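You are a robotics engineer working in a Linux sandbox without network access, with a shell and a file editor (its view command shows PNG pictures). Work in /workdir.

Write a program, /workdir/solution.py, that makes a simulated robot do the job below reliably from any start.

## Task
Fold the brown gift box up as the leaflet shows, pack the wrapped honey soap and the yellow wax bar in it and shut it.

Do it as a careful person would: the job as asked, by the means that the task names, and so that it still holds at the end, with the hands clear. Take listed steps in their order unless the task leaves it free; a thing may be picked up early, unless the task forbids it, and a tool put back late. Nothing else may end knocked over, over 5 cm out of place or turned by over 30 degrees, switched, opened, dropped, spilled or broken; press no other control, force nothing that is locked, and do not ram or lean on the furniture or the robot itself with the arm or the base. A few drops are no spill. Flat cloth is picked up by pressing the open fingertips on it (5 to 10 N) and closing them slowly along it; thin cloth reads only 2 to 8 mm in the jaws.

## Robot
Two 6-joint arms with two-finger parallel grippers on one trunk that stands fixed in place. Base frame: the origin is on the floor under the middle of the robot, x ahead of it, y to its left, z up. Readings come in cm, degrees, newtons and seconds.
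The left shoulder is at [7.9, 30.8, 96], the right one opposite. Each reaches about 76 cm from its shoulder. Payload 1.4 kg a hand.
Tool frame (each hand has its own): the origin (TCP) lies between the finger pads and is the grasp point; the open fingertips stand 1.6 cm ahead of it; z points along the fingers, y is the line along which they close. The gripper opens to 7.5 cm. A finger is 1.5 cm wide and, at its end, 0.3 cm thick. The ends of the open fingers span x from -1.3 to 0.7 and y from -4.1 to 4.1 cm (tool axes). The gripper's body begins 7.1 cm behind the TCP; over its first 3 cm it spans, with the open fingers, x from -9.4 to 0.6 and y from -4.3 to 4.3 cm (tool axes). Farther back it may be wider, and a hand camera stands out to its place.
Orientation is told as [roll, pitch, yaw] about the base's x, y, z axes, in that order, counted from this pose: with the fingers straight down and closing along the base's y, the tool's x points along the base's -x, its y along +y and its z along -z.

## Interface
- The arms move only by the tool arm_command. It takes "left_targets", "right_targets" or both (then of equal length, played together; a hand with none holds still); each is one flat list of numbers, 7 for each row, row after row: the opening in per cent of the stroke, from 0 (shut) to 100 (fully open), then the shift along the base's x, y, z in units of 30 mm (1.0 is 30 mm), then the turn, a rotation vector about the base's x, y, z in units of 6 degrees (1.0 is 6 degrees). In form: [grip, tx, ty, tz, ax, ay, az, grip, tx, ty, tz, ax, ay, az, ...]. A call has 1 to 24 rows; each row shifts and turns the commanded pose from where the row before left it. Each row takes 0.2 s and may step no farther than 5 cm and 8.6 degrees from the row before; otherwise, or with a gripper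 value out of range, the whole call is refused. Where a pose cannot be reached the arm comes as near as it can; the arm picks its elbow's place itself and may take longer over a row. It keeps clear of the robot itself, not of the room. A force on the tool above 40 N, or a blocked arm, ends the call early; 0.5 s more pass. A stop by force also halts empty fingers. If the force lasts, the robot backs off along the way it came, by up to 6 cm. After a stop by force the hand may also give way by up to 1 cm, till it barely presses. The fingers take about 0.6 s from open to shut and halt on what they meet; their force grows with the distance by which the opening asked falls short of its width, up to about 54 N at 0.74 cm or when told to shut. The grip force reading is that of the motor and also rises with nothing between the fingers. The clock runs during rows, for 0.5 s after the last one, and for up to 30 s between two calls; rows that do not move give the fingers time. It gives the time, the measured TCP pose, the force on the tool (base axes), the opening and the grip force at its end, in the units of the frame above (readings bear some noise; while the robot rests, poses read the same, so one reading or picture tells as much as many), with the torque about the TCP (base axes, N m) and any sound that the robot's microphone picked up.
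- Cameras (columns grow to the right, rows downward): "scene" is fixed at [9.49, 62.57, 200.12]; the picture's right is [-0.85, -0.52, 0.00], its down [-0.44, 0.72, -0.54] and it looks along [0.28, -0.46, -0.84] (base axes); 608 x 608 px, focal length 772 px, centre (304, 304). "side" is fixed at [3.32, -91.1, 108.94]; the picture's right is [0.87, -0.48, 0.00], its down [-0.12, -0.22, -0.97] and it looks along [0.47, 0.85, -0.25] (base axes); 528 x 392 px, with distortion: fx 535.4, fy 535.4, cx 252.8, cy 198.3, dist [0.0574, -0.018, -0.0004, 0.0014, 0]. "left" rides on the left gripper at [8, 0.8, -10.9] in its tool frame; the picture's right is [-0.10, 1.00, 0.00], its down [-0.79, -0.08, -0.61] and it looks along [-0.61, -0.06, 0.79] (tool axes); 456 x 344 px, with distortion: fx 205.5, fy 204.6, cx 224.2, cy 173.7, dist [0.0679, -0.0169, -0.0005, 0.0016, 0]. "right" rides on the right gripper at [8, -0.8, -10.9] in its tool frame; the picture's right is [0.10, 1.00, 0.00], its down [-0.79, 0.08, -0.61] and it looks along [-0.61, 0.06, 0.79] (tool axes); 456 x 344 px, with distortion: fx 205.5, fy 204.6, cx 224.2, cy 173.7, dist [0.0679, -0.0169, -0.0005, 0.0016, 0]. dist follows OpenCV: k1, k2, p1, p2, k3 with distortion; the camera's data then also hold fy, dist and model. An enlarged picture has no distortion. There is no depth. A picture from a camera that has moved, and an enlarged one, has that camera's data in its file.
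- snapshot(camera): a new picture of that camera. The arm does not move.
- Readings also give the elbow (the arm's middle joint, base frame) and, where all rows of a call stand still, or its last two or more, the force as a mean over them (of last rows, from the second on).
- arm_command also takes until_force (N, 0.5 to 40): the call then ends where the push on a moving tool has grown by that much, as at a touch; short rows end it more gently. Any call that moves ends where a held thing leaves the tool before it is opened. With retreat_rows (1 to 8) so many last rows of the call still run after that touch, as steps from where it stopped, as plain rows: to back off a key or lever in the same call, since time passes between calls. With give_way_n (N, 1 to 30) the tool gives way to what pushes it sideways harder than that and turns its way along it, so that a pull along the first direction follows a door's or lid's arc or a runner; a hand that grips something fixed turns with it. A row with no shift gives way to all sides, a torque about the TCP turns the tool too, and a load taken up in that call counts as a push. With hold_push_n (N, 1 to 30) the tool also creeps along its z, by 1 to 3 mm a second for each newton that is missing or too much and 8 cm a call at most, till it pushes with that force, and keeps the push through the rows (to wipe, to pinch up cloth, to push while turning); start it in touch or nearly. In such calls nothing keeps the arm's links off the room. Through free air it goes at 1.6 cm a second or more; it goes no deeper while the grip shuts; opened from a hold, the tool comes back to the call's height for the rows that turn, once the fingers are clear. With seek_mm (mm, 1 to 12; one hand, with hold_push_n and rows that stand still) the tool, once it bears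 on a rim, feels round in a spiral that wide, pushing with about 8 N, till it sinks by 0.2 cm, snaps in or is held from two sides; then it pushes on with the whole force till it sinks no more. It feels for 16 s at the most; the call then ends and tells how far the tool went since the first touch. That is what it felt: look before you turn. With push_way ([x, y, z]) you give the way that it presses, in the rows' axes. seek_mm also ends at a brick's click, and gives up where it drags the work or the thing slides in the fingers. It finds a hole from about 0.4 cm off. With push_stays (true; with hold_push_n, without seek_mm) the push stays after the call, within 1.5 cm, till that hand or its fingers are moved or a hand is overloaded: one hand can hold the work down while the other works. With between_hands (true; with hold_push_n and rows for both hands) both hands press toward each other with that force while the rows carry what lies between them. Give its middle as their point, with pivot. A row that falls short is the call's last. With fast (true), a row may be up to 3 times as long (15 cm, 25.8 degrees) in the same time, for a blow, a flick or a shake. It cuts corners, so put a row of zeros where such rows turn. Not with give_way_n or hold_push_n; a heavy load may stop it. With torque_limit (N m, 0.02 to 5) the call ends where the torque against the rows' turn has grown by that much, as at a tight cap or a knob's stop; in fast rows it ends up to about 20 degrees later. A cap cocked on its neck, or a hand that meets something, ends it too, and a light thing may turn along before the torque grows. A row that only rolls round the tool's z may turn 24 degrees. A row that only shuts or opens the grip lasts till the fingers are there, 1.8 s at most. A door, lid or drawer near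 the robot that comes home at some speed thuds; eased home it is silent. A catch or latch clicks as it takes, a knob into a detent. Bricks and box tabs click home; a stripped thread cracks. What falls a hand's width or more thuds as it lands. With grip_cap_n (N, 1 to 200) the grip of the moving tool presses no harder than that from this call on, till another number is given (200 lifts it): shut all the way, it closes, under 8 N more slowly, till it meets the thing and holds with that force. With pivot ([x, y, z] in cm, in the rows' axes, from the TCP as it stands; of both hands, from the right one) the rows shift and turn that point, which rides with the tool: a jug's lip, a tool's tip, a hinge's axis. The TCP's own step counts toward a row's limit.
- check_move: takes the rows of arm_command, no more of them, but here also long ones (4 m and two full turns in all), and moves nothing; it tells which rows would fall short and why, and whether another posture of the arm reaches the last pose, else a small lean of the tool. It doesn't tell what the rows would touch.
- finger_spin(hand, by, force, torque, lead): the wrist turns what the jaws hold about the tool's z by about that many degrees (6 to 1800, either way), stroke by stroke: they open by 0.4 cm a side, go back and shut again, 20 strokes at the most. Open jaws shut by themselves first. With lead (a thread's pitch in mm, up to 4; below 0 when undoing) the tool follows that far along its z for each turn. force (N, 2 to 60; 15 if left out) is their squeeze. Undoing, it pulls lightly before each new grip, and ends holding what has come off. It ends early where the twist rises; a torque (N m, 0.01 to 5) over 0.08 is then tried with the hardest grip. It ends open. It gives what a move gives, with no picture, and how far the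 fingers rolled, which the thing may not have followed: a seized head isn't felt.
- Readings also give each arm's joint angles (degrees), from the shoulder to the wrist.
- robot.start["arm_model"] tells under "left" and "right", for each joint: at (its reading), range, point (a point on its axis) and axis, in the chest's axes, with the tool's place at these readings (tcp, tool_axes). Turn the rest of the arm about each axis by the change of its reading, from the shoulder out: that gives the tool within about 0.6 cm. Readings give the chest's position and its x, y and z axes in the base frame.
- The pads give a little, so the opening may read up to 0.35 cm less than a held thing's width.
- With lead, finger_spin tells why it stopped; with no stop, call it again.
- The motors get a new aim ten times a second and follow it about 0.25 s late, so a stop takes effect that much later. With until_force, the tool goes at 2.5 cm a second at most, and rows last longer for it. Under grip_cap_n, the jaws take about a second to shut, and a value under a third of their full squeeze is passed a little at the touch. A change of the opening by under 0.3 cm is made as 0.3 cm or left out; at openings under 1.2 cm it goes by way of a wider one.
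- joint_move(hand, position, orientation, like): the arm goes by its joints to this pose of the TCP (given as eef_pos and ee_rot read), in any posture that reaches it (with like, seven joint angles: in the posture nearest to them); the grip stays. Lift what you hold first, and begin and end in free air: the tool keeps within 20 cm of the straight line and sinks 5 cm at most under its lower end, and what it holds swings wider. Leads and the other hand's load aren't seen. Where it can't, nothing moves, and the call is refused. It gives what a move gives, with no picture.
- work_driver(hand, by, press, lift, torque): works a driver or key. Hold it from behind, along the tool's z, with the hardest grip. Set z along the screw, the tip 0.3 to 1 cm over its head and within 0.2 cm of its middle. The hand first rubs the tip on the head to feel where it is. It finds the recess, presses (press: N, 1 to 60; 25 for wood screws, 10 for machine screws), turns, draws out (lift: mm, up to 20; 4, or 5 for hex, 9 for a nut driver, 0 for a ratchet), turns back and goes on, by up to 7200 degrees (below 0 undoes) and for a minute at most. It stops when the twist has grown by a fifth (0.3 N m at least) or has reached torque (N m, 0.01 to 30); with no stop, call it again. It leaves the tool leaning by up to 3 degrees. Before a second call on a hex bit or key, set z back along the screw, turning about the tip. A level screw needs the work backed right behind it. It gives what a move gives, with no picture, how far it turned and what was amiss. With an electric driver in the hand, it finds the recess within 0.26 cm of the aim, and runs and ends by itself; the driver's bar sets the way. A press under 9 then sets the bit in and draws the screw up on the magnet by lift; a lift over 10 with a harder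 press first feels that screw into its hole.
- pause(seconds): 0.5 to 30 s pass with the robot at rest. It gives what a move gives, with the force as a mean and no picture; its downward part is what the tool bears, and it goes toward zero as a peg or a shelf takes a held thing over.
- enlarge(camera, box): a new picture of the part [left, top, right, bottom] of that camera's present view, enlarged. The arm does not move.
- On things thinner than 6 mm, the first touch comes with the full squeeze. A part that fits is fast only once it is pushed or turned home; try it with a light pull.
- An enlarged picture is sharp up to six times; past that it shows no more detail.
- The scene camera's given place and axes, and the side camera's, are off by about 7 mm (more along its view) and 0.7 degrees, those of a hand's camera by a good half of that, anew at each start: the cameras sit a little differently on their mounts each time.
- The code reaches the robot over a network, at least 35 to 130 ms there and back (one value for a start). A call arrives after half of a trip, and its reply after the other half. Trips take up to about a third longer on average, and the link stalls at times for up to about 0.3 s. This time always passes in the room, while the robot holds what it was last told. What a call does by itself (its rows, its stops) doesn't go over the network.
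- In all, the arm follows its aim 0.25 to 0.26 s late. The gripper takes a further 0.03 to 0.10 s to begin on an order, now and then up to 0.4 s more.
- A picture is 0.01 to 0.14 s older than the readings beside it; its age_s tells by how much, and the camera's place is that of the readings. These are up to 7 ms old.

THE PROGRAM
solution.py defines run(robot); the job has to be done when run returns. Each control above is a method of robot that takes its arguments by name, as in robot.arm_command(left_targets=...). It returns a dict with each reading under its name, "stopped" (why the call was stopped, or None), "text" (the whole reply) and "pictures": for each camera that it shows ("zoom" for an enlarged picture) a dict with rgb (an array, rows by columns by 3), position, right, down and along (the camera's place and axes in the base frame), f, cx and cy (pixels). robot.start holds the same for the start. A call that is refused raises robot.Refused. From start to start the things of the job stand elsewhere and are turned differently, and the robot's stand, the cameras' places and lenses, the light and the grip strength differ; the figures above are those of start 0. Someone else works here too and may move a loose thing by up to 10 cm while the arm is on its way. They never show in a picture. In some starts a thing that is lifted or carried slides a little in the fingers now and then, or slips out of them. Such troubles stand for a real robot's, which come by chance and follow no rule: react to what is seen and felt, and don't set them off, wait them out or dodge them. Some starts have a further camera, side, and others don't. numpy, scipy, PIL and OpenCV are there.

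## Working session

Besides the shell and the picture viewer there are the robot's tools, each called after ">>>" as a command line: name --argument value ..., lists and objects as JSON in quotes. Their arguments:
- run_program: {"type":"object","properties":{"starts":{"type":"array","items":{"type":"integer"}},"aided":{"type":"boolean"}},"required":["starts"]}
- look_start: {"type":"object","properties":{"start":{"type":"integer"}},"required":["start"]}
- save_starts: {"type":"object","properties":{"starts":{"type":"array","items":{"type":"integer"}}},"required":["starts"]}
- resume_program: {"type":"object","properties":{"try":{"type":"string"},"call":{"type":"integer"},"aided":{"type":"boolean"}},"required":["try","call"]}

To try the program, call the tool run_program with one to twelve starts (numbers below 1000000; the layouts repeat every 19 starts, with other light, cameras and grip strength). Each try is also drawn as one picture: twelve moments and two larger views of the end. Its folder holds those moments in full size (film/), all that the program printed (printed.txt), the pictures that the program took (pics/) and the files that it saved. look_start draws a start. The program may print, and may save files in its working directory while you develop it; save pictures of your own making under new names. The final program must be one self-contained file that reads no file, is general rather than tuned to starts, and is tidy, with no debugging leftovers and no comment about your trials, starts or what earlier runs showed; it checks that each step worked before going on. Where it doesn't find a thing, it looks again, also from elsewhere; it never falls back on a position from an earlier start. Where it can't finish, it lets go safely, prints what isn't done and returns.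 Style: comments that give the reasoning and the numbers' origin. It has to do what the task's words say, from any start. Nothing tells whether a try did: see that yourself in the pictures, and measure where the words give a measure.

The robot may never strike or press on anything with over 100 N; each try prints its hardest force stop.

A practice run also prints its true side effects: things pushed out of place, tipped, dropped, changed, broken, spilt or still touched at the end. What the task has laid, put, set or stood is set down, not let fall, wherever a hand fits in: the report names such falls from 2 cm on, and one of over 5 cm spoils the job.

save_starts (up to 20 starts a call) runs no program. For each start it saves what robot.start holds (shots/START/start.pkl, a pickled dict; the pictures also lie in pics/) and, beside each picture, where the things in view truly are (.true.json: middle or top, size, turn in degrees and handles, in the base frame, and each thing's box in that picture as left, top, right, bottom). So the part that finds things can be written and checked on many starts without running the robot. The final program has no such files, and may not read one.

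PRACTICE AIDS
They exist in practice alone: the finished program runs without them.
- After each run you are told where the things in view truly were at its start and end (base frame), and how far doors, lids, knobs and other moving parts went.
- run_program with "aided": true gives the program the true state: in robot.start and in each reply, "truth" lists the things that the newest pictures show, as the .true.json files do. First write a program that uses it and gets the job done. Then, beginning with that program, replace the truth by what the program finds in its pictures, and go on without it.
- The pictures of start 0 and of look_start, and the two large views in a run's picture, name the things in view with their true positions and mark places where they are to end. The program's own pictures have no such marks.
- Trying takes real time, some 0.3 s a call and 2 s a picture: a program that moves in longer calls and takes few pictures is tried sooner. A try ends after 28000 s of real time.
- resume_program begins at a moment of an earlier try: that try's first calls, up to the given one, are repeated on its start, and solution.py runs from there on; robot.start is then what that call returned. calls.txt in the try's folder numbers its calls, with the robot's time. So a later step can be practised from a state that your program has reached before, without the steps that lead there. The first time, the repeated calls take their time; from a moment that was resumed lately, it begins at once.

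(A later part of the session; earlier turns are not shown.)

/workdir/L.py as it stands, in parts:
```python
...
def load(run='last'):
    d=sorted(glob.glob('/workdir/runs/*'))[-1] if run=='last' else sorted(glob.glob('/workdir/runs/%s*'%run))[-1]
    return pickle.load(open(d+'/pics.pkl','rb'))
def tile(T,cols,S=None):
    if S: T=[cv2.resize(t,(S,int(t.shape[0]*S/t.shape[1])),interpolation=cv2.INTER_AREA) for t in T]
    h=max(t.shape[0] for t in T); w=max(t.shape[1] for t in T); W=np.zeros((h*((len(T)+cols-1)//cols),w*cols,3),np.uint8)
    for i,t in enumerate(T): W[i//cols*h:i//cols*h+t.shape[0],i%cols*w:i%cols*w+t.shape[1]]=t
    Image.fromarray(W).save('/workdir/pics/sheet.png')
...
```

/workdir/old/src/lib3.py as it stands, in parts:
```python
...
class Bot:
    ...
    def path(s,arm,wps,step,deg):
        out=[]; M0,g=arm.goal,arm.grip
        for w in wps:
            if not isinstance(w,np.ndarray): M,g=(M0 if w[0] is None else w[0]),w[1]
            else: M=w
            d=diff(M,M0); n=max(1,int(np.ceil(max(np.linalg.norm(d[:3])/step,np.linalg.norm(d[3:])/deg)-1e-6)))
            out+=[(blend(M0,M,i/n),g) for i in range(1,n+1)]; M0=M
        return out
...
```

```bash
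cd /workdir && cat exp/ops.py | head -130
```

```text
def sense(b,camera='scene'):
    c=b.snap(None,camera); note(b,c); log('sense',state(b)); b.B=box_frame(*b.tb['centre'][:2],b.tb['yaw'])
class Crease:
    """working frame at a crease: e outward, w up, t along the crease (away from the robot)"""
    def __init__(s,B,origin,out):
        s.o=ap(B,[*origin,0]); s.e=B[:3,:3]@[*out,0]; t=np.cross(Z,s.e); s.t=t*np.sign(t[0]); s.y=np.sign(np.cross(-Z,-s.t)@s.e)
    def pad(s,gap): return np.array([0.05,s.y*gap/2,1.6])
    def pose(s,e,w,lean,t=0,gap=0,back=0,swing=0):
        """gap>0: the outer finger's pad tip is at (e,w); gap<0: the inner finger's"""
        k=np.radians(lean); R=rot(Z,swing*np.sign(np.cross(s.e,-s.t)[2]))@axes(-np.sin(k)*s.e-np.cos(k)*Z,-s.t)@rot(Y,-back)
        return at(s.o+e*s.e+w*Z+t*s.t,R,s.pad(gap))
    def arc(s,a,r,lean,**k): return s.pose(*pol((0,T/2),a,r),lean,**k)
    def normal(s,a): return -np.sin(np.radians(a))*s.e+np.cos(np.radians(a))*Z

def yaw_of(B): return np.degrees(np.arctan2(B[1,0],B[0,0]))
def natural(a,p,lean=0):
    """fingertip at p, fin along the arm, leaning back toward the shoulder"""
    d=np.array(p)-[6,30*a.side,0]; return at(p,rot(Z,np.degrees(np.arctan2(d[1],d[0]))*.6)@rot(Y,-lean)@DOWN)
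def reaches(a,poses,margin=4):
    q=np.array([-25*a.side,25,75,40,90,-25*a.side]); m=99
    for M in poses:
        q,ok=a.ik(M[:3,3],M[:3,:3],q); m=min(m,(q-a.lim[:,0]).min(),(a.lim[:,1]-q).min()) if ok else -1
        if m<margin: return 0
    return m
def slide(b,a,path,press,mu,w):
    """fingertip along path (poses at height 0), pressing"""
    up=lambda M,h:shifted(M,h*Z)
    b.move(a,[To(up(path[0],8),0,at=TIP),up(path[0],w+.9)]); b.move(a,[up(path[0],w),To(force=-press*Z)],step=.4)
    tips=[ap(M,TIP) for M in path]
    b.move(a,[To(up(M,w),force=press*(mu*unit(q-p)-Z)) for M,p,q in zip(path[1:],tips,tips[1:])],step=1.5); log(tell(b,'slid',a))
    M=a.where(b.r); b.move(a,[To(M,force=-press*Z),To(force=O3),up(M,1),up(M,8)])
def turn_blank(b,deg):
    c=np.array([0,5.7,0]); best=None
    for m in (1,-1):
        for p,n in (((19.5,-4.95),(0,1)),((19.5,4.95),(0,-1)),((7.77,24.3),(-1,0)),((13.63,18),(-1,0)),((14.02,-8),(-1,0))):
            p=np.array([m*p[0],p[1],0]); n=np.array([m*n[0],n[1],0.]); w=np.cross(p-c,n)[2]/13.6**2
            if w*deg<0: continue
            pivot=c+np.cross(Z,n)/w; k=int(abs(deg)/8)+1
            pts=[ap(b.B,p-2*n)]+[ap(b.B@about(pivot,Z,deg*i/k),p-.5*n) for i in range(k+1)]
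            for a in (b.L,b.R):
                path=[natural(a,q,10) for q in pts]
                if min(q[0] for q in pts)>25 and reaches(a,path) and (best is None or abs(w)>best[0]): best=abs(w),a,path
    slide(b,best[1],best[2],3,.8,0); return best[1]
def shift_blank(b,a,spot,d):
    p=ap(b.B,[*spot,0]); k=int(np.linalg.norm(d)/3)+1
    slide(b,a,[natural(a,p+np.array([*d,0])*i/k,10) for i in range(k+1)],6,.7,T)
def park(b,a): b.move(a,[natural(a,(33,a.side*30,92),10)])
def prelift(b,a,c,length,t=0,tilt=22,press=19,squeeze=14):
    e=length+.4-7.5; P=lambda w,lean,gap=7.5:c.pose(e,w,lean,t,-gap)
    b.move(a,[To(P(7,3),7.5,at=c.pad(-7.5)),P(1,3)],step=2.5); b.trim(a,n=1)
    b.move(a,[P(T,3),To(force=-6*Z)],step=.4); level(b,a,T); b.move(a,[To(force=-press*Z)])
    b.move(a,[To(gap=g) for g in (7.1,6.7,6.3,5.5,0,0,0)],grip_cap_n=squeeze); w=b.r[a.h+'_gripper_width']; log(tell(b,'shut',a))
    b.move(a,[To(P(T,-tilt,w+.4),at=c.pad(-w))],deg=4); cam(b,'pre',a)
    b.move(a,[To(gap=7.5,force=-6*Z),To(force=O3),To()],grip_cap_n=200); b.move(a,[P(1,-tilt),P(6,-tilt)],step=2); cam(b,'set',a)
def hold(b,a,P,press=18,flat=True):
    b.move(a,[To(P(8),0,at=TIP),P(1.2)],step=2.5); b.move(a,[P(T+.1),To(force=-6*Z)],step=.4); flat and level(b,a,T); b.move(a,[To(force=-press*Z)])
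def let_go(b,*arms):
    jobs=[]
    for a in arms: a.bias=np.zeros(6); M=a.where(b.r); jobs+=[a,[To(M,force=a.force*[0,0,.5]),To(force=O3)]]
    b.move(*jobs)
def rub_up(b,a,c,length,t,top,push,lean=8,g=3,moment=36):
    P=lambda e,w,k=0:c.pose(e,w,lean-k,t,g)
    b.move(a,[To(P(length+.8,5),g,at=c.pad(g)),P(length+.8,1)]); b.move(a,[P(length+.8,0),To(force=-5*Z)],step=.4); level(b,a,0)
    b.move(a,[To(P(length,0),force=-6*Z-4*c.e),To(P(length-.5,0),force=-8*Z-(push+2)*c.e)],step=.4); log(tell(b,'touch',a))
    sweep(b,a,[To(P(*pol((0,0),k,length-.6),k),force=-push*c.normal(k-90)+min(k/12,1)*moment/length*c.normal(k)) for k in np.linspace(0,top,7)[1:]],'rub',step=.8); a.bias*=0
    b.move(a,[To(P(*pol((0,0),top,length),top),force=O3),P(length+1.5,length*np.sin(np.radians(top)))]); cam(b,'set',a)
def on_flap(c,a,r,lean,moment,t=0,gap=0,steer=False):
    """fingertip on the outer face of a flap at angle a"""
    n=c.normal(a); beta=np.clip(155-a,0,22)*np.clip((a-90)/30,0,1)*steer; F=moment/r/np.cos(np.radians(beta))*c.normal(a+beta)
    off=T/2+(0 if gap else .3*abs(np.cos(np.radians(a-90+lean))))
    return To(shifted(c.arc(a,r,lean,t=t,gap=gap),-off*n+.03*F),gap,F,c.pad(gap))
def lowest(b,a):
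    M=a.where(b.r); g=b.r[a.h+'_gripper_width']/2
    return min(ap(M,[x,y,1.6])[2] for x in (-.55,.7) for y in (-g-.3,g+.3))-TABLE
def level(b,a,w):
    d=w-(lowest(b,a)-.02*a.force[2]); a.off=a.off+d*Z; a.goal=shifted(a.goal,d*Z); log('level',a.h,d,a.off)
def scoop(b,a,c,length,t,g=0,depth=1.2,lean=45,h=.45):
    P=lambda e,w:c.pose(e,w,lean,t,g)
    b.move(a,[To(P(length+1.2,5),g,at=c.pad(g)),P(length+1.2,1.3)]); b.move(a,[P(length+1.2,h)],step=.4); b.trim(a)
    b.move(a,[P(length-.3,h),To(P(length-depth,h+.15),force=-1.5*c.e)],step=.4); cam(b,'under',a)

def steer(b,a,gain=.7):
    a.bias=a.bias+gain*np.linalg.solve(a.jac(a.q)[1],diff(a.goal,a.where(b.r)))
def sweep(b,a,wps,name,also=None,each=2,step=.6,gain=.7):
    for i in range(0,len(wps),each):
        b.move(a,wps[i:i+each],step=step); steer(b,a,gain)
        if name: cam(b,name+str(i),a,also=also)
def unload(b,a,c,top,lean,moment,t=0,r=5):
    a.bias*=0; b.move(a,[on_flap(c,k,r,lean,moment*max(0,k-top*.58)/(top*.42),t) for k in np.linspace(top,top*.45,6)],step=.8)
def back_wall(b,K,F):
    k=Crease(b.B,(0,5.4),(0,1))
    for i in range(2): prelift(b,K,Crease(b.B,(0,22.16),(0,1)),5.78,0,tilt=22+8*i); sense(b,K.h)
    k=Crease(b.B,(0,5.4),(0,1)); hold(b,F,lambda w:k.pose(-8.8,w,-52),18)
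    scoop(b,K,k,22.5,0,depth=1.3,h=.5)
    b.move(K,[To(k.arc(a,r,l),force=1.3*k.normal(a)) for a,r,l in ((8,20.5,55),(20,19.8,62),(35,19.5,62),(50,19.5,62),(65,19.5,62),(80,19,62))],step=1.2); cam(b,'b80',K,also=F); assert b.ang['back']>50
    b.move(K,[on_flap(k,a,r,62,24) for a,r in ((80,15),(78,10),(78,7),(78,5))],step=1); cam(b,'slid',K,also=F)
    sweep(b,K,[on_flap(k,a,5,l,m) for a,l,m in ((85,60,24),(95,60,24),(107,55,24),(118,50,24),(128,45,24),(135,40,24),(139,40,26),(141,40,30))],'b',F); b.peek('b140')
    b.call('pause',seconds=25); unload(b,K,k,140,52,24); b.move(K,[To(k.pose(9,9,50),force=O3)]); cam(b,'back',K)
    let_go(b,F); b.move(F,[k.pose(-10,3,-52),k.pose(-20,8,-45)])
def front_wall(b,F,K):
    c=Crease(b.B,(0,-5.4),(0,-1)); k=Crease(b.B,(0,5.4),(0,1)); t=-1.8
    b.move(K,[k.pose(11,18,30),k.pose(8,25,25),k.pose(-2,25,20),k.pose(-2,20.5,20)])
    b.move(K,[k.arc(65,20.6,20)],step=.5); b.peek('tipped')
    b.move(F,[To(c.pose(8.5,3,50,t),0,O3,TIP),c.pose(8,.9,50,t)],step=1.5); b.move(F,[c.pose(5,.9,50,t)],step=.6); cam(b,'under',F)
    b.move(K,[k.pose(2,20.5,20)],step=.6); b.move(K,[k.pose(-2,17,15,2.2)])
    hold(b,K,lambda w:k.pose(-4.8+w*.3,w,18,2.2),22,False); cam(b,'held',K)
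    sweep(b,F,[on_flap(c,a,5,l,m,t) for a,l,m in [(a,52,26 if a<30 else 19) for a in range(20,126,15)]+[(132,52,19),(136,52,20),(139,52,22),(141,52,26)]],'f',K); b.peek('f140')
    b.call('pause',seconds=25); unload(b,F,c,140,52,18,t); b.move(F,[To(c.pose(7,8,45),force=O3)]); cam(b,'front',F)
    let_go(b,K); b.move(K,[k.pose(-4,8,15,2.2),k.pose(-6,14,10)])
def swing_box(b,K,goal):
    c=Crease(b.B,(0,-5.4),(0,-1)); t=-3*np.sign(c.t@(goal[:3,1]))*0+3; P=lambda w:c.pose(.5,w,0,t)
    b.move(K,[To(P(10),4,O3,TIP),P(3.5)],step=1.5); b.move(K,[To(gap=0),To(),To()],grip_cap_n=20); log(tell(b,'pinch',K))
    G=inv(b.B)@K.goal; b.move(K,[shifted(blend(b.B,goal,k)@G,.3*Z) for k in np.linspace(0,1,13)],step=1.5,deg=5); b.trim(K); log(tell(b,'swung',K))
    b.move(K,[To(gap=4),To(),To()],grip_cap_n=200); b.move(K,[shifted(K.goal,9*Z)])
def side_frame(b,a):
    s=np.sign(b.B[1,0])*a.side; return Crease(b.B,(9.33*s,0),(s,0)),'R' if s>0 else 'L'
def ear(b,a,sg,wall,top=3.3):
    c,name=side_frame(b,a); lean,swing=(62,30) if sg>0 else (58,3); w=1.9
    P=lambda e,d,w=w,a=86:c.pose(e,w,lean,sg*(5.4+w/np.tan(np.radians(a))-d),swing=swing)
    n=lambda k:-sg*np.cos(np.radians(k))*c.t-np.sin(np.radians(k))*c.e
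    out=-2-4*np.cos(np.radians(wall))
    b.move(a,[To(P(9,out,7),0,O3,TIP),P(7,out),P(3,out)],step=2)
    sweep(b,a,[To(P(3,0),force=1.5*n(0)),To(P(3,1.5),force=2*n(20)),To(P(2,2.9),force=2*n(45)),To(P(0,3.1),force=2.3*n(80)),To(P(-2,3.1),force=2.3*n(100)),To(P(-top,3.1),force=2.3*n(110))],'ear%s%+d_'%(name,sg))
    b.call('pause',seconds=20); a.bias*=0
    b.move(a,[To(P(0,3.1),force=O3),P(4,3.1),P(8,3,4)],step=1); cam(b,'set%s%+d'%(name,sg),a)
def hold_floor(b,a,press=18,e=-6.5):
    c,_=side_frame(b,a); hold(b,a,lambda w:c.pose(e+.4*w,w,22,-2.6,back=8),press)
def leave_floor(b,a):
    c,_=side_frame(b,a); let_go(b,a); b.move(a,[c.pose(-4,9,22,-2.6,back=8),c.pose(6,12,30,-2.6,back=8)])
def right_back(b,a):
```

```bash
cd /workdir && cat exp/ops.py | tail -n +131; echo ------; cat exp/cal.py; echo -----; cat exp/e35.py; echo ----; cat exp/e36.py; cat L.py sheet.py G.py
```

```text
    c,_=side_frame(b,a); P=lambda e,k:c.pose(e,12.5*np.sin(np.radians(k)),62,5.4+12.5*np.cos(np.radians(k))+.8,swing=10)
    b.move(a,[To(P(14,75),0,O3,TIP),P(9,58),P(2.8,58)],step=2); b.move(a,[P(2.8,k) for k in (70,80,93)],step=.7); cam(b,'righted',a); b.move(a,[P(2.8,75),P(8,75)],step=1); cam(b,'rset',a)
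def pinch_front(b,a,wall=87,e=-4.4):
    c,_=side_frame(b,a); s=c.e@b.B[:3,0]; k=np.radians(25)
    R=rot(b.B[:3,0],90-wall)@axes(-np.sin(k)*c.e-np.cos(k)*Z,c.e)
    p=ap(b.B,[-e*s,-5.4-3.6*np.cos(np.radians(wall)),3.7]); M=at(p,R)
    b.move(a,[To(shifted(M,7*Z-.7*c.t),4,O3,TIP),shifted(M,-.4*c.t)],step=1.5); b.trim(a,n=1); b.move(a,[To(M,2)]); b.grip(a,0); log(tell(b,'pinch',a)); return M
def raise_side(b,a,o):
    c,name=side_frame(b,a); t=-3.2; M=pinch_front(b,o)
    b.move(o,[about(ap(b.B,[0,5.5,0]),b.B[:3,0],-12)@M],step=.5,deg=3)
    P=lambda e,w:c.pose(e,w,50,t)
    b.move(a,[To(P(16,5),0,O3,TIP),P(15.5,.8)],step=1.5); b.move(a,[P(11.3,.8)],step=.8); cam(b,'under',a)
    b.move(o,[M,To(force=-12*Z)],step=.5,deg=3); sense(b,a.h); c,name=side_frame(b,a)
    sweep(b,a,[To(P(*pol((0,.1),k,11.2)),force=1.3*c.normal(k)) for k in (15,35,55,75,90)],None); a.bias*=0
    b.move(a,[To(P(*pol((0,.1),k,11.2)),force=O3) for k in (70,50,35)]+[P(15,6),P(15,13)],step=1.5); cam(b,'raised',a)
def roll_side(b,a,o,back=18):
    c,name=side_frame(b,a); t=-3.0
    P=lambda e,w,lean=50,g=0:c.pose(e,w,lean,t,-g,back=back*(50-lean)/50)
    b.move(a,[To(P(16,12),0,O3,TIP),P(15,5,58),P(*pol((0,0),32,10.5),58)],step=2)
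    sweep(b,a,[To(P(*pol((0,.1),k,11)),force=1.1*c.normal(k)) for k in (55,75,90,98)],None,o)
    def roll(phi,r,lean,slack=None,g=None,f=3.5):
        e,w=pol(pol((0,6.44),min(phi-20,160),.68),phi,r); n=c.normal(phi); e+=.14*np.sin(np.radians(phi))+.3*(phi<180); w-=.14*np.cos(np.radians(phi))
        g=slack-e if g is None else g
        return To(P(e,w,lean,g),g,f*(n if phi<=200 else n[2]*Z),c.pad(-g))
    sweep(b,a,[roll(120,4.5,40,g=2),roll(140,4.5,28,g=4),roll(160,4.3,14,g=6),roll(180,4.2,4,g=6.2)],None,o)
    sweep(b,a,[roll(195,4.1,0,1.0),roll(210,4,0,.6),roll(225,3.9,0,.3),roll(240,3.9,0,.14),roll(252,4,0,.14)],None,o,each=1); cam(b,'die',a,also=o)
    b.move(a,[To(P(-.82,2.6,0,.96),1.6,O3,c.pad(-.96))])
    for i in range(4):
        w=b.grip(a,0); cam(b,'hard%d'%i,a,also=o)
        if w<1.02: break
        b.grip(a,w+.6)
    b.grip(a,0,10)
    b.move(a,[To(force=-22*Z)]); cam(b,'down',a)
    b.move(a,[To(force=O3)]); b.grip(a,3); a.bias*=0; b.move(a,[P(-1.8,9,0,3)],step=1); cam(b,'off',a)
def unpinch(b,o):
    b.move(o,[To(force=O3)]); b.grip(o,4); o.bias*=0; b.move(o,[shifted(o.goal,8*Z)],step=1.5)
def pack(b,a,name,size,u,lean=30):
    def find(camera):
        it=[t for t in b.snap(None,camera)['truth'] if t['name']==name]; return it and it[0]
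    it=find('scene')
    if not it: b.move(a,[natural(a,(32,a.side*25,92),10)]); it=find(a.h)
    goal=b.B@H(rot(Z,90),(u,.3,T)); A=None
    for lean in (30,24,36):
      G=at([0,0,.75],rot(Y,-lean)@DOWN)
      for flip in (0,180):
        C=box_frame(*it['centre'][:2],it['yaw']+flip)@G
        if A is None and b.free(a,[blend(a.goal,shifted(C,8*Z),.5),shifted(C,8*Z),C]): A=C; keep=flip,G
    if A is None: return
    flip,G=keep; log('pick',name,flip)
    b.move(a,[To(shifted(A,8*Z),7.5,O3,TIP)]); it=find(a.h); A=box_frame(*it['centre'][:2],it['yaw']+flip)@G
    b.move(a,[shifted(A,3*Z)]); b.trim(a); b.move(a,[A],step=1); b.trim(a,n=1); w=b.grip(a,0,15); log(tell(b,'picked',a))
    D=goal@G; via=shifted(D,9*Z+b.B[:3,:3]@[np.sign(u)*18,-3,0]); b.move(a,[shifted(A,9*Z),via,shifted(D,9*Z-3*b.B[:3,1]),shifted(D,7.5*Z)],step=2); b.trim(a); cam(b,'over',a)
    b.move(a,[shifted(D,1*Z)],step=1); b.trim(a,n=1); b.move(a,[D],step=.4); b.grip(a,w+1.2); cam(b,'put',a); a.bias*=0
    b.move(a,[shifted(D,7*Z),shifted(D,9*Z-3*b.B[:3,1]),via],step=1.5)
def lid_frame(b,lid=None,back=None):
    """origin on the lid's crease; x along u, y up the lid, z out of its inner face"""
    ang={**b.ang,**({} if lid is None else {'lid':lid})}; return b.B@fold(ang)['lid']@H(p=(0,11.69,T/2))
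def wing_pose(b,a,om,lean=72,r=3.9,s=4.7,lid=None):
    c,_=side_frame(b,a); Lf=lid_frame(b,lid); sg=np.sign(c.e@Lf[:3,0]); k=np.radians(om)
    n=ap(H(Lf[:3,:3]),[-sg*np.sin(k),0,np.cos(k)]); p=ap(Lf,[sg*(8.17+r*np.cos(k)),s,r*np.sin(k)])-.4*n
    sw=np.interp(om,[0,60,130],[0,10,30]); e=np.cos(np.radians(sw))*c.e-np.sin(np.radians(sw))*c.t; L=np.radians(lean)
    return at(p,axes(-np.sin(L)*e-np.cos(L)*Z,e)),n
def tuck_pose(b,a,tau,lid=0,L=42,u=4.8,rho=4.3):
    c,_=side_frame(b,a); Lf=lid_frame(b,lid); sg=np.sign(c.e@Lf[:3,0]); k=np.radians(tau); L=np.radians(L)
    d=Lf[:3,:3]@[0,np.cos(k),np.sin(k)]; return at(ap(Lf,[sg*u,10.47,0])+rho*d,axes(-np.sin(L)*c.e-np.cos(L)*d,c.e))
def shut_pose(b,a,lid,tau,lean,side,u=2.5,rho=3.2):
    c,_=side_frame(b,a); Lf=lid_frame(b,lid); sg=np.sign(c.e@Lf[:3,0]); k=np.radians(tau)
    d=Lf[:3,:3]@[0,np.cos(k),np.sin(k)]; n=Lf[:3,:3]@[0,-np.sin(k),np.cos(k)]; s=np.radians(side)
    R=rot(b.B[:3,0],lean)@axes(-np.sin(s)*c.e-np.cos(s)*Z,c.e)
    return at(ap(Lf,[sg*u,10.47,0])+rho*d-.4*n,R),n,d
def backstop_pose(b,a,d=0,u=2):
    c,_=side_frame(b,a); return c.pose(u-9.33,5.2,55,6.35+d,swing=-5)
def wing(b,a,top=168):
    P=lambda om,f=0,**k:(lambda M,n:To(M,0,f*n,TIP))(*wing_pose(b,a,om,**k)); c,_=side_frame(b,a)
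    M=wing_pose(b,a,-25)[0]; b.move(a,[To(shifted(M,8*c.e+4*Z),0,O3,TIP),shifted(M,4*c.e),M],step=2)
    b.trim(a,n=1); sweep(b,a,[P(k,3.5 if k<50 else 3) for k in (5,25,45,65,85,105,125,145,top)],'wing'+a.h[0],each=1,step=.8,gain=.5)
    b.call('pause',seconds=20); a.bias*=0
    b.move(a,[P(k,f) for k,f in ((150,2.5),(130,1.6),(110,.8),(90,0),(65,0))],step=.8); b.move(a,[shifted(a.goal,6*c.e+3*Z)]); cam(b,'wset'+a.h[0],a)
def tuck(b,a,top=88,pull=-6):
    c,_=side_frame(b,a); t0,l0=b.ang['tuck'],b.ang['lid']; M=tuck_pose(b,a,t0,l0)
    b.move(a,[To(shifted(M,-7*M[:3,2]+3*c.e),4,O3,TIP),shifted(M,-4*M[:3,2]),M],step=2); b.trim(a,n=1); b.grip(a,0,30); cam(b,'tpinch',a)
    for k in (.33,.66,1): b.move(a,[tuck_pose(b,a,t0+(top-t0)*j,l0+(pull-l0)*j) for j in (k-.22,k-.11,k)],step=1,deg=5); cam(b,'tuck%.1f'%k,a)
    b.call('pause',seconds=10)
    b.move(a,[tuck_pose(b,a,top*k,pull*j) for k,j in ((.9,.7),(.75,.3),(.62,0))],step=1,deg=5); b.grip(a,3); a.bias*=0
    b.move(a,[shifted(a.goal,-5*a.goal[:3,2]),shifted(a.goal,-5*a.goal[:3,2]+6*c.e)],step=1.5); cam(b,'tset',a)
def cage(b,a,lid,tau,rho,lean,fn=0,fl=0,off=0,wide=0,side=22):
    """near fingertip on the tuck's outer face, far one on the lid's"""
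    c,_=side_frame(b,a); Lf=lid_frame(b,lid); k=np.radians(tau); s=np.radians(side)
    d=Lf[:3,:3]@[0,np.cos(k),np.sin(k)]; n=Lf[:3,:3]@[0,-np.sin(k),np.cos(k)]; m=Lf[:3,2]
    R=rot(b.B[:3,0],lean)@axes(-np.sin(s)*c.e-np.cos(s)*Z,c.e); sg=np.sign(R[:3,1]@c.t); y=sg*R[:3,1]
    p=ap(Lf,[0,10.47,0])+rho*d-(.14+.25*abs(n[2])+off)*n
    g=min(7.5,((p-Lf[:3,3])@m+.14+.25*abs(m[2]))/max(-y@m,.01)+wide); P=np.array([.05,-sg*g/2,1.6])
    return To(at(p,R,P),g,fn*n+fl*m,P)
def shut(b,a,o):
    c,_=side_frame(b,o); M=backstop_pose(b,o,2,1)
    b.move(o,[To(shifted(M,14*c.e+8*Z),0,O3,TIP),shifted(M,8*c.e+2*Z),M],step=2); b.move(o,[backstop_pose(b,o,-.2,1)],step=.6); b.trim(o,n=1); cam(b,'stop',o)
    t0,l0=b.ang['tuck'],b.ang['lid']; C=lambda *p,**k:cage(b,a,*p,**k)
    w=C(l0,t0,4.8,5,off=1,wide=9); b.move(a,[To(shifted(w.pose,4*Z+10*side_frame(b,a)[0].e),7.5,O3,w.at),shifted(w.pose,3*Z),w],step=2); b.trim(a,n=1)
    sweep(b,a,[C(l0+5,60,4.8,5,1.3,wide=9),C(l0+8,72,4.8,5,2.5,wide=9),C(l0+9,85,4.7,5,3.5,wide=9),C(l0+9,98,4.5,3,4,wide=3),C(l0+10,110,4.2,0,4.3,wide=.5)],'fold',o,each=1,gain=.5); b.mark('folded')
    b.move(o,[To(force=-1.5*c.t)])
    sweep(b,a,[C(l,t,r,k,3.5,f) for l,t,r,k,f in ((22,112,4,0,1.5),(35,112,3.7,3,2),(46,112,3.5,7,2.5),(55,112,3.3,10,2.5),(62,112,3.1,12,3),(68,109,2.8,14,3),(73,104,2.2,14,3))],'shut',o,each=1,gain=.7)
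    def Q(lid,s,f,off=0):
        P=a.at*[1,0,1]-np.sign(a.at[1])*3.75*Y; Lf=lid_frame(b,lid); return To(at(ap(Lf,[0,s,-.39-off]),a.goal[:3,:3],P),7.5,f*Lf[:3,2],P)
    b.move(o,[To(force=O3)]); sweep(b,a,[Q(74,6,4),Q(79,7,5),Q(85,7.5,5),Q(91,7.5,7)],'press',o,each=1,gain=.5); up=Q(88,8.5,0); far=Q(80,8.5,0,3)
    b.call('pause',seconds=25); a.bias*=0; b.move(a,[To(force=O3),shifted(a.goal,7*Z)],step=.6); cam(b,'done',a)
    b.move(o,[M,shifted(M,8*c.e+2*Z),shifted(M,14*c.e+8*Z)],step=2)
------
from scipy.optimize import least_squares
def do_cal(b):
    B=b.B; c0=np.array([34,0,TABLE])
    for arm in (b.R,b.L):
        s=arm.side; views=[]
        b.move(arm,[(at(B[:3,3]+[-3,0,12],DOWN),100),at(B[:3,3]+[-3,0,6],DOWN)])
        c=b.snap(arm.h+'tips',arm.h,[140,105,310,232]); q=tip_pixels(c,arm.eye0,7.5)
        P=np.array([[.6,-3.9,1.55],[.6,3.9,1.55]]); f=least_squares(lambda d:(projM(c,shifted(arm.eye0,d),P)-q).ravel(),np.zeros(3))
        arm.eye=shifted(arm.eye0,f.x); log('eye',arm.h,f.x,f.fun); b.pics[arm.h+'tips']['q']=q
        poses=[(0,0,13,5,0,0),(3,6,12,25,0,45),(0,8,13,20,0,90),(8,2,11,10,-20,0),(2,0,12,35,-10,-30),(0,4,13,10,0,-50),(-3,8,10,50,0,0),(2,12,13,-5,10,50)]
        for i,(x,y,z,rx,ry,rz) in enumerate(poses):
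            M=at(c0+[x,s*y,z],rot(X,-s*rx)@rot(Y,ry)@rot(Z,-s*rz)@DOWN)
            b.move(arm,[(M,100)])
            c=b.snap(arm.h+'c%d'%i,arm.h); M0=c['M']; p=ap(M0@inv(arm.eye),TIP)
            x,info=fit([c],lambda x:([nudge(M0,x,p)],B,{}),np.zeros(6),[1,1,1,5,5,5],reaches=(3,3,2,2,1.5,1,.6,.4,.3,.2,.2) if i<2 else (1.5,1,.6,.4,.3,.2,.2))
            log('view',i,x,info['n'],info['of'],info['rms']); views.append((c['read'],nudge(M0,x,p)))
            if i in (0,3,7): calibrate(b,arm,views); arm.sync(b.r)
        b.move(arm,[at((30,s*35,92),DOWN)])
-----
def run(robot):
    b=restore(robot,'059_start15/state_packed.pkl')
    try:
        for a,o in ((b.R,b.L),(b.L,b.R)):
            M=pinch_front(b,o,89); b.move(o,[To(force=-14*Z),about(ap(M,TIP),b.B[:3,0],-4)@M]); sense(b,o.h); wing(b,a)
            if a is b.L: b.mark('wings'); b.move(o,[M]); tuck(b,a)
            park(b,a); b.move(o,[M]); unpinch(b,o); park(b,o); sense(b)
        b.peek('flaps'); b.mark('flaps'); shut(b,b.L,b.R); park(b,b.L); park(b,b.R); b.call('pause',seconds=20); b.peek('end')
    finally: b.save()
----
def run(robot):
    b=restore(robot,'060_start15/state_flaps.pkl')
    try:
        shut(b,b.L,b.R); park(b,b.L); park(b,b.R); b.call('pause',seconds=20); b.peek('end')
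    finally: b.save()
import glob
from PIL import Image
for f in ('lib0','lib1','lib2','lib3'): exec(open('/workdir/src/%s.py'%f).read())
np.set_printoptions(precision=2,suppress=True,linewidth=160)
def load(run='last'):
    d=sorted(glob.glob('/workdir/runs/*'))[-1] if run=='last' else sorted(glob.glob('/workdir/runs/%s*'%run))[-1]
    return pickle.load(open(d+'/pics.pkl','rb'))
def tile(T,cols,S=None):
    if S: T=[cv2.resize(t,(S,int(t.shape[0]*S/t.shape[1])),interpolation=cv2.INTER_AREA) for t in T]
    h=max(t.shape[0] for t in T); w=max(t.shape[1] for t in T); W=np.zeros((h*((len(T)+cols-1)//cols),w*cols,3),np.uint8)
    for i,t in enumerate(T): W[i//cols*h:i//cols*h+t.shape[0],i%cols*w:i%cols*w+t.shape[1]]=t
    Image.fromarray(W).save('/workdir/pics/sheet.png')
def readT(r,h): return H(Rot.from_euler('xyz',r[h+'_ee_rot'],degrees=True).as_matrix()@DOWN,r[h+'_eef_pos'])
import sys,glob,pickle,numpy as np,cv2
from PIL import Image
# usage: sheet.py run|last cols size [names...]
run=sys.argv[1]
d=sorted(glob.glob('runs/*'))[-1] if run=='last' else sorted(glob.glob('runs/%s*'%run))[-1]
P=pickle.load(open(d+'/pics.pkl','rb')); cols=int(sys.argv[2]); S=int(sys.argv[3])
names=[n for n in P if len(sys.argv)==4 or any(n.startswith(a) for a in sys.argv[4:])]
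T=[]
for n in names:
    im=P[n]['rgb']; h,w=im.shape[:2]; im=cv2.resize(im,(S,int(h*S/w)),interpolation=cv2.INTER_AREA)
    cv2.putText(im,n,(3,16),0,0.55,(255,255,0),2); T.append(im)
rows=[]
for i in range(0,len(T),cols):
    r=T[i:i+cols]; H=max(t.shape[0] for t in r); row=np.zeros((H,S*cols,3),np.uint8)
    for j,t in enumerate(r): row[:t.shape[0],j*S:(j+1)*S]=t
    rows.append(row)
Image.fromarray(np.vstack(rows)).save('pics/sheet.png'); print(d,len(T))
from L import *
exec(open('/workdir/exp/ops.py').read())
def log(*a): pass
S=pickle.load(open('/workdir/shots/15/start.pkl','rb')); AL=Arm(S,'left'); AR=Arm(S,'right')
def reach(a,M):
    for q0 in ([-35*a.side,30,80,40,90,-35*a.side],[-10*a.side,20,60,20,50,-10*a.side],[-50*a.side,50,120,60,90,0]):
        q,ok=a.ik(M[:3,3],M[:3,:3],q0)
        if ok: return q,min((q-a.lim[:,0]).min(),(a.lim[:,1]-q).min())
    return q,-1
def grip_pts(gap):
    P=[];N=[]
    for s in np.r_[0:3:.3,3:7.3:.6]:
        wd=np.interp(s,[0,1,3,5,6,6.8,7.3],[1.25,2.05,3.7,5.6,7.1,10,10]); th=np.interp(s,[0,2.7,7.2],[.3,.65,2.1])
        for x in np.linspace(.7-wd,.7,max(3,int(wd/.6))):
            for sg in (-1,1):
                for y in (0,th): P.append((x,sg*(gap/2+y),1.6-s)); N.append('tip' if s<1 else 'finger')
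    for x in np.linspace(-9.4,.6,11):
        for y in np.linspace(-4.3,4.3,9):
            for z in (-7.1,-10.1): P.append((x,y,z)); N.append('body')
    for z in np.arange(-10,-24,-1.5):
        for t in np.arange(0,6.28,.5): P.append((-4.4+3.1*np.cos(t),3.1*np.sin(t),z)); N.append('wrist')
    for x in np.arange(0,6,1.):
        for y in (-1,1): P.append((x,y,-12.5)); N.append('stick')
    for x in (6,8,10):
        for y in (-2.5,0,2.5):
            for z in (-9.5,-13): P.append((x,y,z)); N.append('cam')
    return np.array(P),np.array(N)
def pdist(P,n):
    poly=np.array(PANELS[n][3],np.float32); d=np.array([-cv2.pointPolygonTest(poly,(float(x),float(y)),True) for x,y in P[:,:2]]); h=np.abs(P[:,2]-T/2)-T/2
    return np.where((d>0)|(h>0),np.hypot(np.maximum(d,0),np.maximum(h,0)),np.maximum(d,h))
def clear(M,gap,B,ang,lim=1.0,skip=()):
    P,N=grip_pts(gap); P=ap(M,P); F=fold(ang); out=[]
    for n in PANELS:
        if n in skip: continue
        Q=ap(inv(B@F[n]),P); near=np.abs(Q[:,2])<lim+.3
        if near.any():
            d=pdist(Q[near],n)
            for part in set(N[near]):
                m=d[N[near]==part].min()
                if m<lim: out.append('%s/%s %.1f'%(n,part,m))
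    k=N!='tip'; z=P[k,2].min()-TABLE
    if z<.5: out.append('table/%s %.1f'%(N[k][P[k,2].argmin()],z))
    low=P[P[:,2]<91]
    if len(low) and low[:,0].min()<19.5: out.append('robot x=%.1f'%low[:,0].min())
    return out
def apart(M1,g1,M2,g2):
    from scipy.spatial import cKDTree
    return cKDTree(ap(M1,grip_pts(g1)[0])).query(ap(M2,grip_pts(g2)[0]))[0].min()
```

View /workdir/pics/top.png

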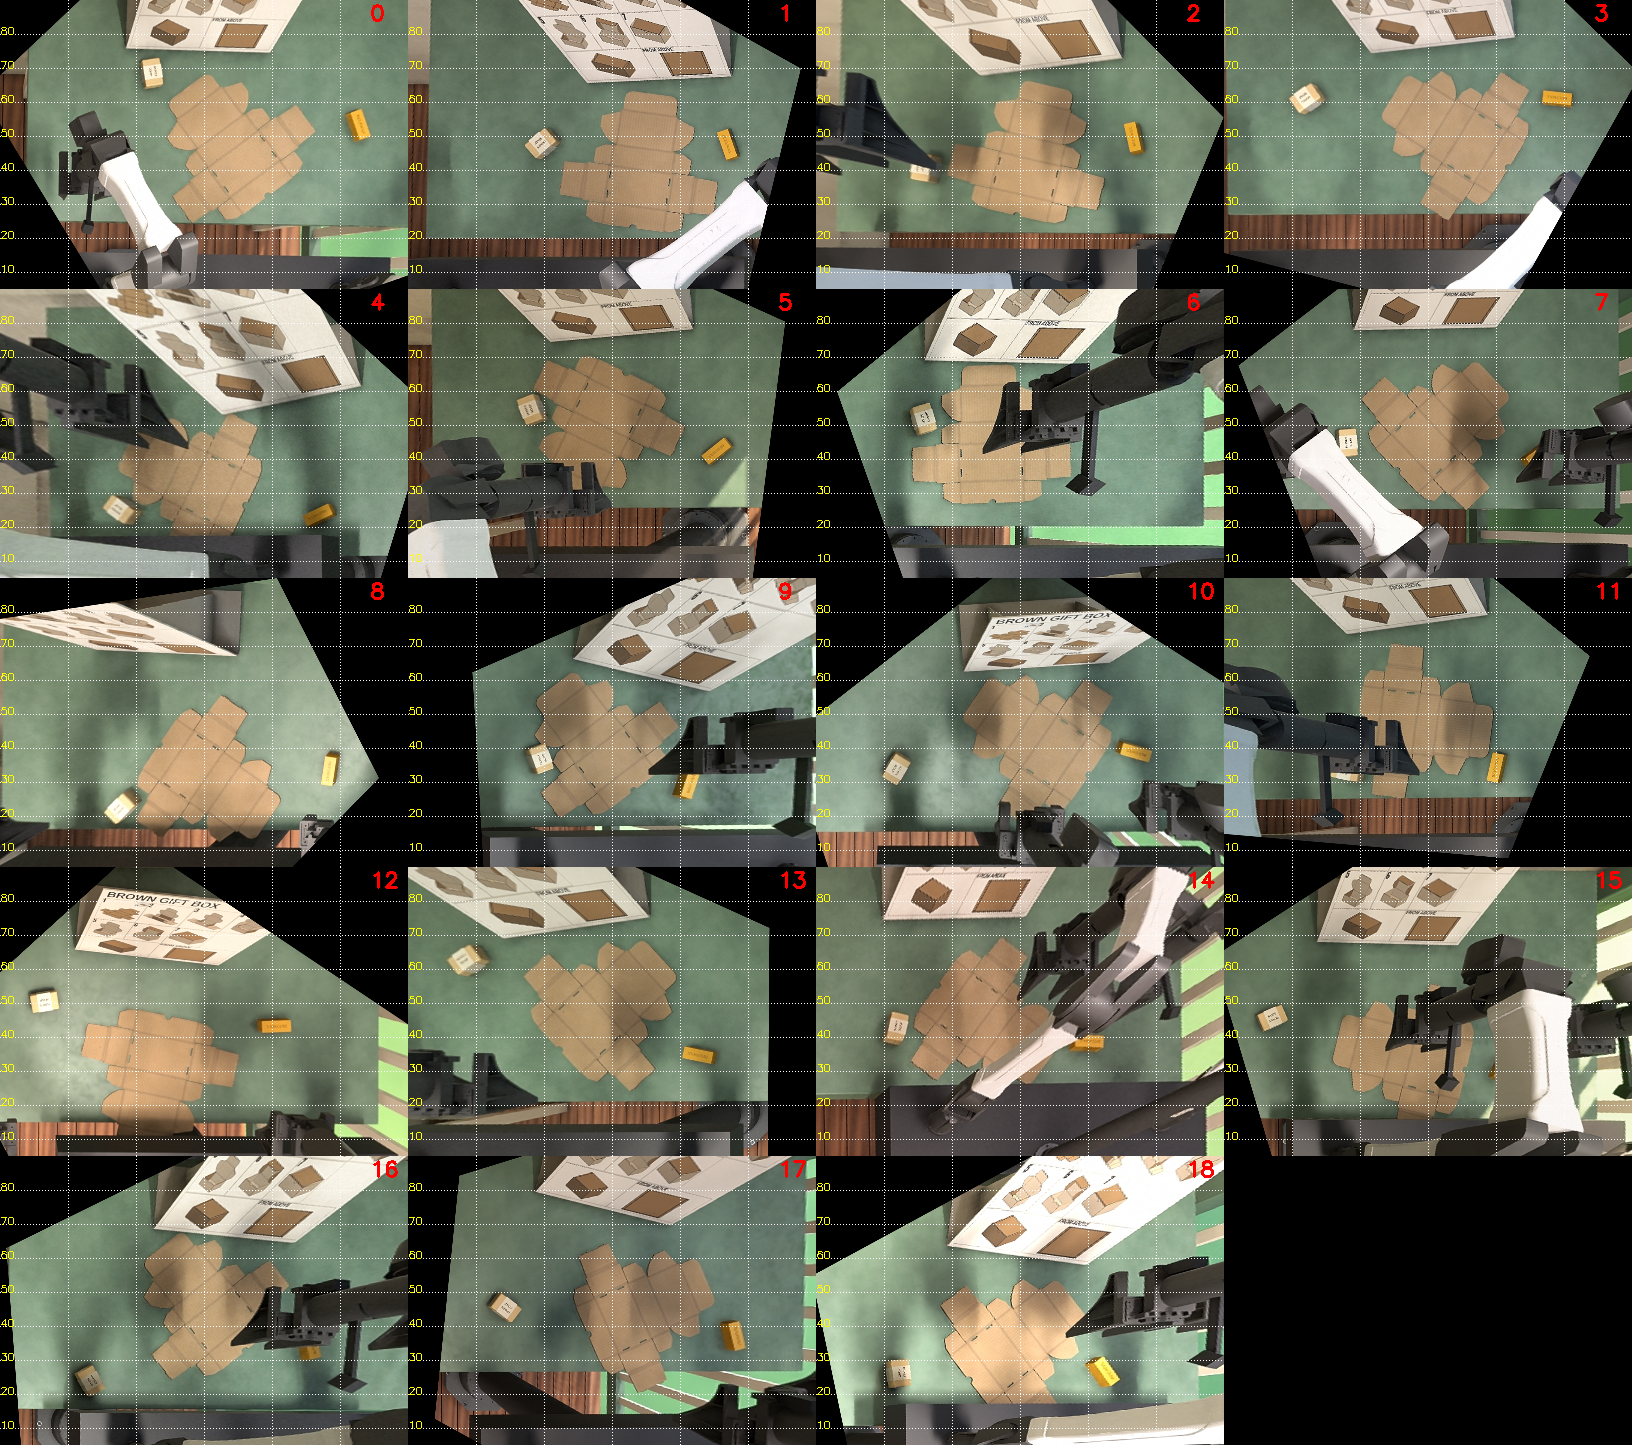

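```bash
cd /workdir && ls shots/0 shots/0/pics && cat shots/0/pics/*scene.true.json | head -c 2500; echo; cat top.py; ls runs | tail -30; du -sh runs; df -h . | tail -1; ls runs/062_start15 runs/062_start15/film
```

```text
shots/0:
pics
start.pkl

shots/0/pics:
000_left.json
000_left.png
000_left.true.json
000_right.json
000_right.png
000_right.true.json
000_scene.json
000_scene.png
000_scene.true.json
000_side.json
000_side.png
000_side.true.json
{"time_s": 0.0, "things": [{"name": "brown gift box", "centre": [43.5, -10.7, 74.1], "size": [18.6, 10.8, 0.3], "yaw": -52.0, "tilt": 0, "foot_top_z": [74.0, 74.3], "box": [327, 266, 396, 352]}, {"name": "wrapped honey soap", "centre": [69.2, 17.1, 75.0], "size": [7.8, 5.1, 2.1], "yaw": -170.0, "tilt": 0, "foot_top_z": [74.0, 76.1], "box": [140, 330, 190, 370]}, {"name": "brown gift box inside", "top": [43.8, -10.4, 74.3], "size": [14.2, 8.1], "yaw": -52.0}, {"name": "yellow wax bar", "centre": [55.1, -43.3, 74.8], "size": [8.6, 3.6, 1.7], "yaw": -160.0, "tilt": 0, "foot_top_z": [74.0, 75.7], "box": [368, 162, 410, 185]}, {"name": "brown gift box left inner wall", "centre": [31.7, 4.7, 74.1], "handles": [[30.3, 6.6, 74.1]], "moves": "turns", "axis": [0.79, 0.61, 0.0], "pivot": [33.6, 2.3, 74.1], "now": 0.0, "shut_open": [90.0, 0.0], "box": [344, 381, 404, 418]}, {"name": "brown gift box right front ear", "centre": [43.8, -24.8, 74.1], "handles": [[45.2, -26.0, 74.1]], "moves": "turns", "axis": [-0.79, -0.61, 0.0], "pivot": [42.2, -23.0, 74.1], "now": -0.0, "shut_open": [90.0, 0.0], "box": [380, 246, 411, 267]}, {"name": "brown gift box left wall top", "centre": [33.8, 2.0, 74.1], "moves": "turns", "axis": [0.79, 0.61, 0.0], "pivot": [34.0, 1.7, 74.1], "now": 0.0, "shut_open": [90.0, 0.0], "box": [343, 378, 400, 385]}, {"name":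 "brown gift box left lid wing", "centre": [50.6, 8.0, 74.1], "handles": [[50.0, 10.5, 74.1]], "moves": "turns", "axis": [0.79, 0.61, 0.0], "pivot": [51.8, 6.1, 74.1], "now": 0.0, "shut_open": [90.0, 0.0], "box": [251, 349, 302, 379]}]}
import pickle, numpy as np, cv2
from PIL import Image
def proj(p,P):
    d=P-p['position']
    z=d@p['along']
    return np.stack([p['cx']+p['f']*(d@p['right'])/z, p['cy']+p['f']*(d@p['down'])/z],-1)
S=3.4
ys=np.arange(60,-60,-1/S); xs=np.arange(90,5,-1/S)
yy,xx=np.meshgrid(ys,xs)
P=np.stack([xx,yy,np.full(xx.shape,74.0)],-1)
T=[]
for s in range(19):
    p=pickle.load(open(f'shots/{s}/start.pkl','rb'))['pictures']['scene']
    q=proj(p,P).astype(np.float32)-0.5
    im=cv2.remap(p['rgb'],q[...,0],q[...,1],cv2.INTER_LINEAR)
    for x in range(10,90,10):
        r=int((90-x)*S); im[r,::3]=255; cv2.putText(im,str(x),(0,r),0,0.35,(255,255,0),1)
    for y in range(-40,41,20): im[::3,int((60-y)*S)]=255
    cv2.putText(im,str(s),(370,20),0,0.7,(255,0,0),2)
    T.append(im)
T.append(T[0]*0)
Image.fromarray(np.vstack([np.hstack(T[i:i+4]) for i in range(0,20,4)])).save('pics/top.png')
033_start15
034_start15
035_start15
036_start15
037_start15
038_start15
039_start15
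040_start15
041_start15
042_start15
043_start15
044_start15
045_start15
046_start15
047_start15
048_start15
049_start15
050_start15
051_start15
052_start15
053_start15
054_start15
055_start15
056_start15
057_start15
058_start15
059_start15
060_start15
061_start15
062_start15
1.1G	runs
/dev/vda        252G  2.6G   79G   4% /
runs/062_start15:
calls.txt
data.pkl
film
film.png
log.txt
pics
pics.pkl
printed.txt
solution.py
state_folded.pkl

runs/062_start15/film:
00_793s.png
01_793s.png
02_793s.png
03_856s.png
04_856s.png
05_856s.png
06_856s.png
07_856s.png
08_856s.png
09_889s.png
10_889s.png
11_889s.png
```

```bash
cd /workdir && cat > a8.py <<'E'
from L import *
import os
for d in sorted(glob.glob('runs/*')):
    if os.path.exists(d+'/pics.pkl') and int(d[5:8])>=26:
        try: P=pickle.load(open(d+'/pics.pkl','rb'))
        except Exception as e: print(d,e); continue
        print(d[5:],len(P),' '.join(list(P))[:230])
E
python3 a8.py
```

```text
026_start15 4 q1 q2 q3 pre
027_start15 32 righttips rightc0 rightc1 rightc2 rightc3 rightc4 rightc5 rightc6 rightc7 lefttips leftc0 leftc1 leftc2 leftc3 leftc4 leftc5 leftc6 leftc7 pre under f30 f60 f90 f120 f120_sc f120_si f135 f150 f165 f175 f175_sc f175_si
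029_start15 0 
030_start15 3 pre14 pre28 set
031_start15 2 pre set
032_start15 8 roll0 in0 roll10 in10 roll20 in20 roll35 in35
033_start15 3 drag5 drag15 two
034_start15 2 pre set
035_start15 9 z0 z1 k1 k-1 k-3 k-6 k-9 k-12 k-15
036_start15 5 rub7 rub14 rub21 rub28 set
037_start15 13 pre set under b8 b20 b35 b50 b65 b80 b80_sc b80_si b0_sc b0_si
038_start15 24 rub set under f60 f120 free f160 front pre b80 slid slid_sc slid_si b118 b118_sc b118_si b135 b150 b160 b160_sc b160_si back end_sc end_si
039_start15 2 rub set
040_start15 28 rub set under f0 f2 f4 f6 free g0 g2 front pre b80 slid slid_sc slid_si b0 b2 b118_sc b118_si c0 c2 c4 b160_sc b160_si back end_sc end_si
041_start15 27 rub0 rub2 rub4 set under f0 f2 f4 f6 s1 again s2 d30 d30e s3 d120 d120e s4 rest 145 s5 160 s6 168 s7 rev revset
042_start15 14 rub0 rub2 rub4 set under b80 slid b0 b2 b4 b6 b140_sc b140_si back
043_start15 29 rub0 rub2 rub4 set under b80 slid b0 b2 b4 b6 b140_sc b140_si back over tipped_sc tipped_si held f0 f2 f4 f6 f8 f10 f140_sc f140_si front end_sc end_si
044_start15 29 rub0 rub2 rub4 set under b80 slid b0 b2 b4 b6 b140_sc b140_si back over tipped_sc tipped_si held f0 f2 f4 f6 f8 f10 f140_sc f140_si front end_sc end_si
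045_start15 27 pre set under b80 slid b0 b2 b4 b6 b140_sc b140_si back over tipped_sc tipped_si held f0 f2 f4 f6 f8 f10 f140_sc f140_si front end_sc end_si
046_start15 0 
047_start15 35 tipped_sc tipped_si under held f0 f2 f4 f6 f8 f10 f140_sc f140_si front B_sc B_si earR-1_0 earR-1_2 earR-1_4 setR-1 earR+1_0 earR+1_2 earR+1_4 setR+1 earsright_sc earsright_si earL-1_0 earL-1_2 earL-1_4 setL-1 earL+1_0 earL+1_2 ea
048_start15 21 lifted under down up0 up2 up4 roll0 roll2 r180_sc r180_si die0 die1 die2 die3 die4 r255_sc r255_si click off end_sc end_si
049_start15 21 lifted under down up0 up2 up4 roll0 roll2 r180_sc r180_si die0 die1 die2 die3 die4 r255_sc r255_si click off end_sc end_si
050_start15 22 lifted under up0 up2 up4 roll0 roll2 r180_sc r180_si die0 die1 die2 die3 die4 r255_sc r255_si click click_sc click_si off end_sc end_si
051_start15 24 righted rset lifted under up0 up2 up4 roll0 roll2 r180_sc r180_si die0 die1 die2 die3 die4 r255_sc r255_si click click_sc click_si off end_sc end_si
052_start15 19 under raised righted rset up0 up2 roll0 roll2 die0 die1 die2 die3 die4 click down hard off end_sc end_si
053_start15 16 roll0 roll2 die0 die1 die2 die3 die4 click cl_sc cl_si soft down hard off end_sc end_si
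054_start15 6 hard soft down hard2 down2 off
055_start15 8 die hard down off under raised end_sc end_si
056_start15 10 under raised die hard down off over put end_sc end_si
057_start15 7 under raised die hard0 hard1 down off
058_start15 0 
059_start15 19 over put wingr0 wingr2 wingr4 wingr6 wsetr wingl0 wingl2 wingl4 wingl6 wsetl tpinch tuck0.3 tuck0.7 tuck1.0 tset flaps_sc flaps_si
060_start15 45 wingr0 wingr1 wingr2 wingr3 wingr4 wingr5 wingr6 wingr7 wingr8 wsetr wingl0 wingl1 wingl2 wingl3 wingl4 wingl5 wingl6 wingl7 wingl8 wsetl tpinch tuck0.3 tuck0.7 tuck1.0 tset flaps_sc flaps_si stop shut0 shut1 shut2 shut3 shut4 shu
061_start15 19 stop fold0 fold1 fold2 fold3 fold4 shut0 shut1 shut2 shut3 shut4 shut5 press0 press1 press2 press3 done end_sc end_si
062_start15 20 stop fold0 fold1 fold2 fold3 fold4 shut0 shut1 shut2 shut3 shut4 shut5 shut6 press0 press1 press2 press3 done end_sc end_si
```

```bash
cd /workdir && cat > a8.py <<'E'
from L import *
T=[]
for run,names in (('045','pre set under b80 back'),('047','under held front setR-1 setR+1'),('057','under raised off'),('060','wsetr tset'),('062','done')):
    P=load(run)
    for n in names.split():
        im=P[n]['rgb'].copy(); cv2.putText(im,run+n,(3,16),0,0.55,(255,255,0),2); T.append(im)
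tile(T,4)
E
python3 a8.py
```

```text
(no output)
```

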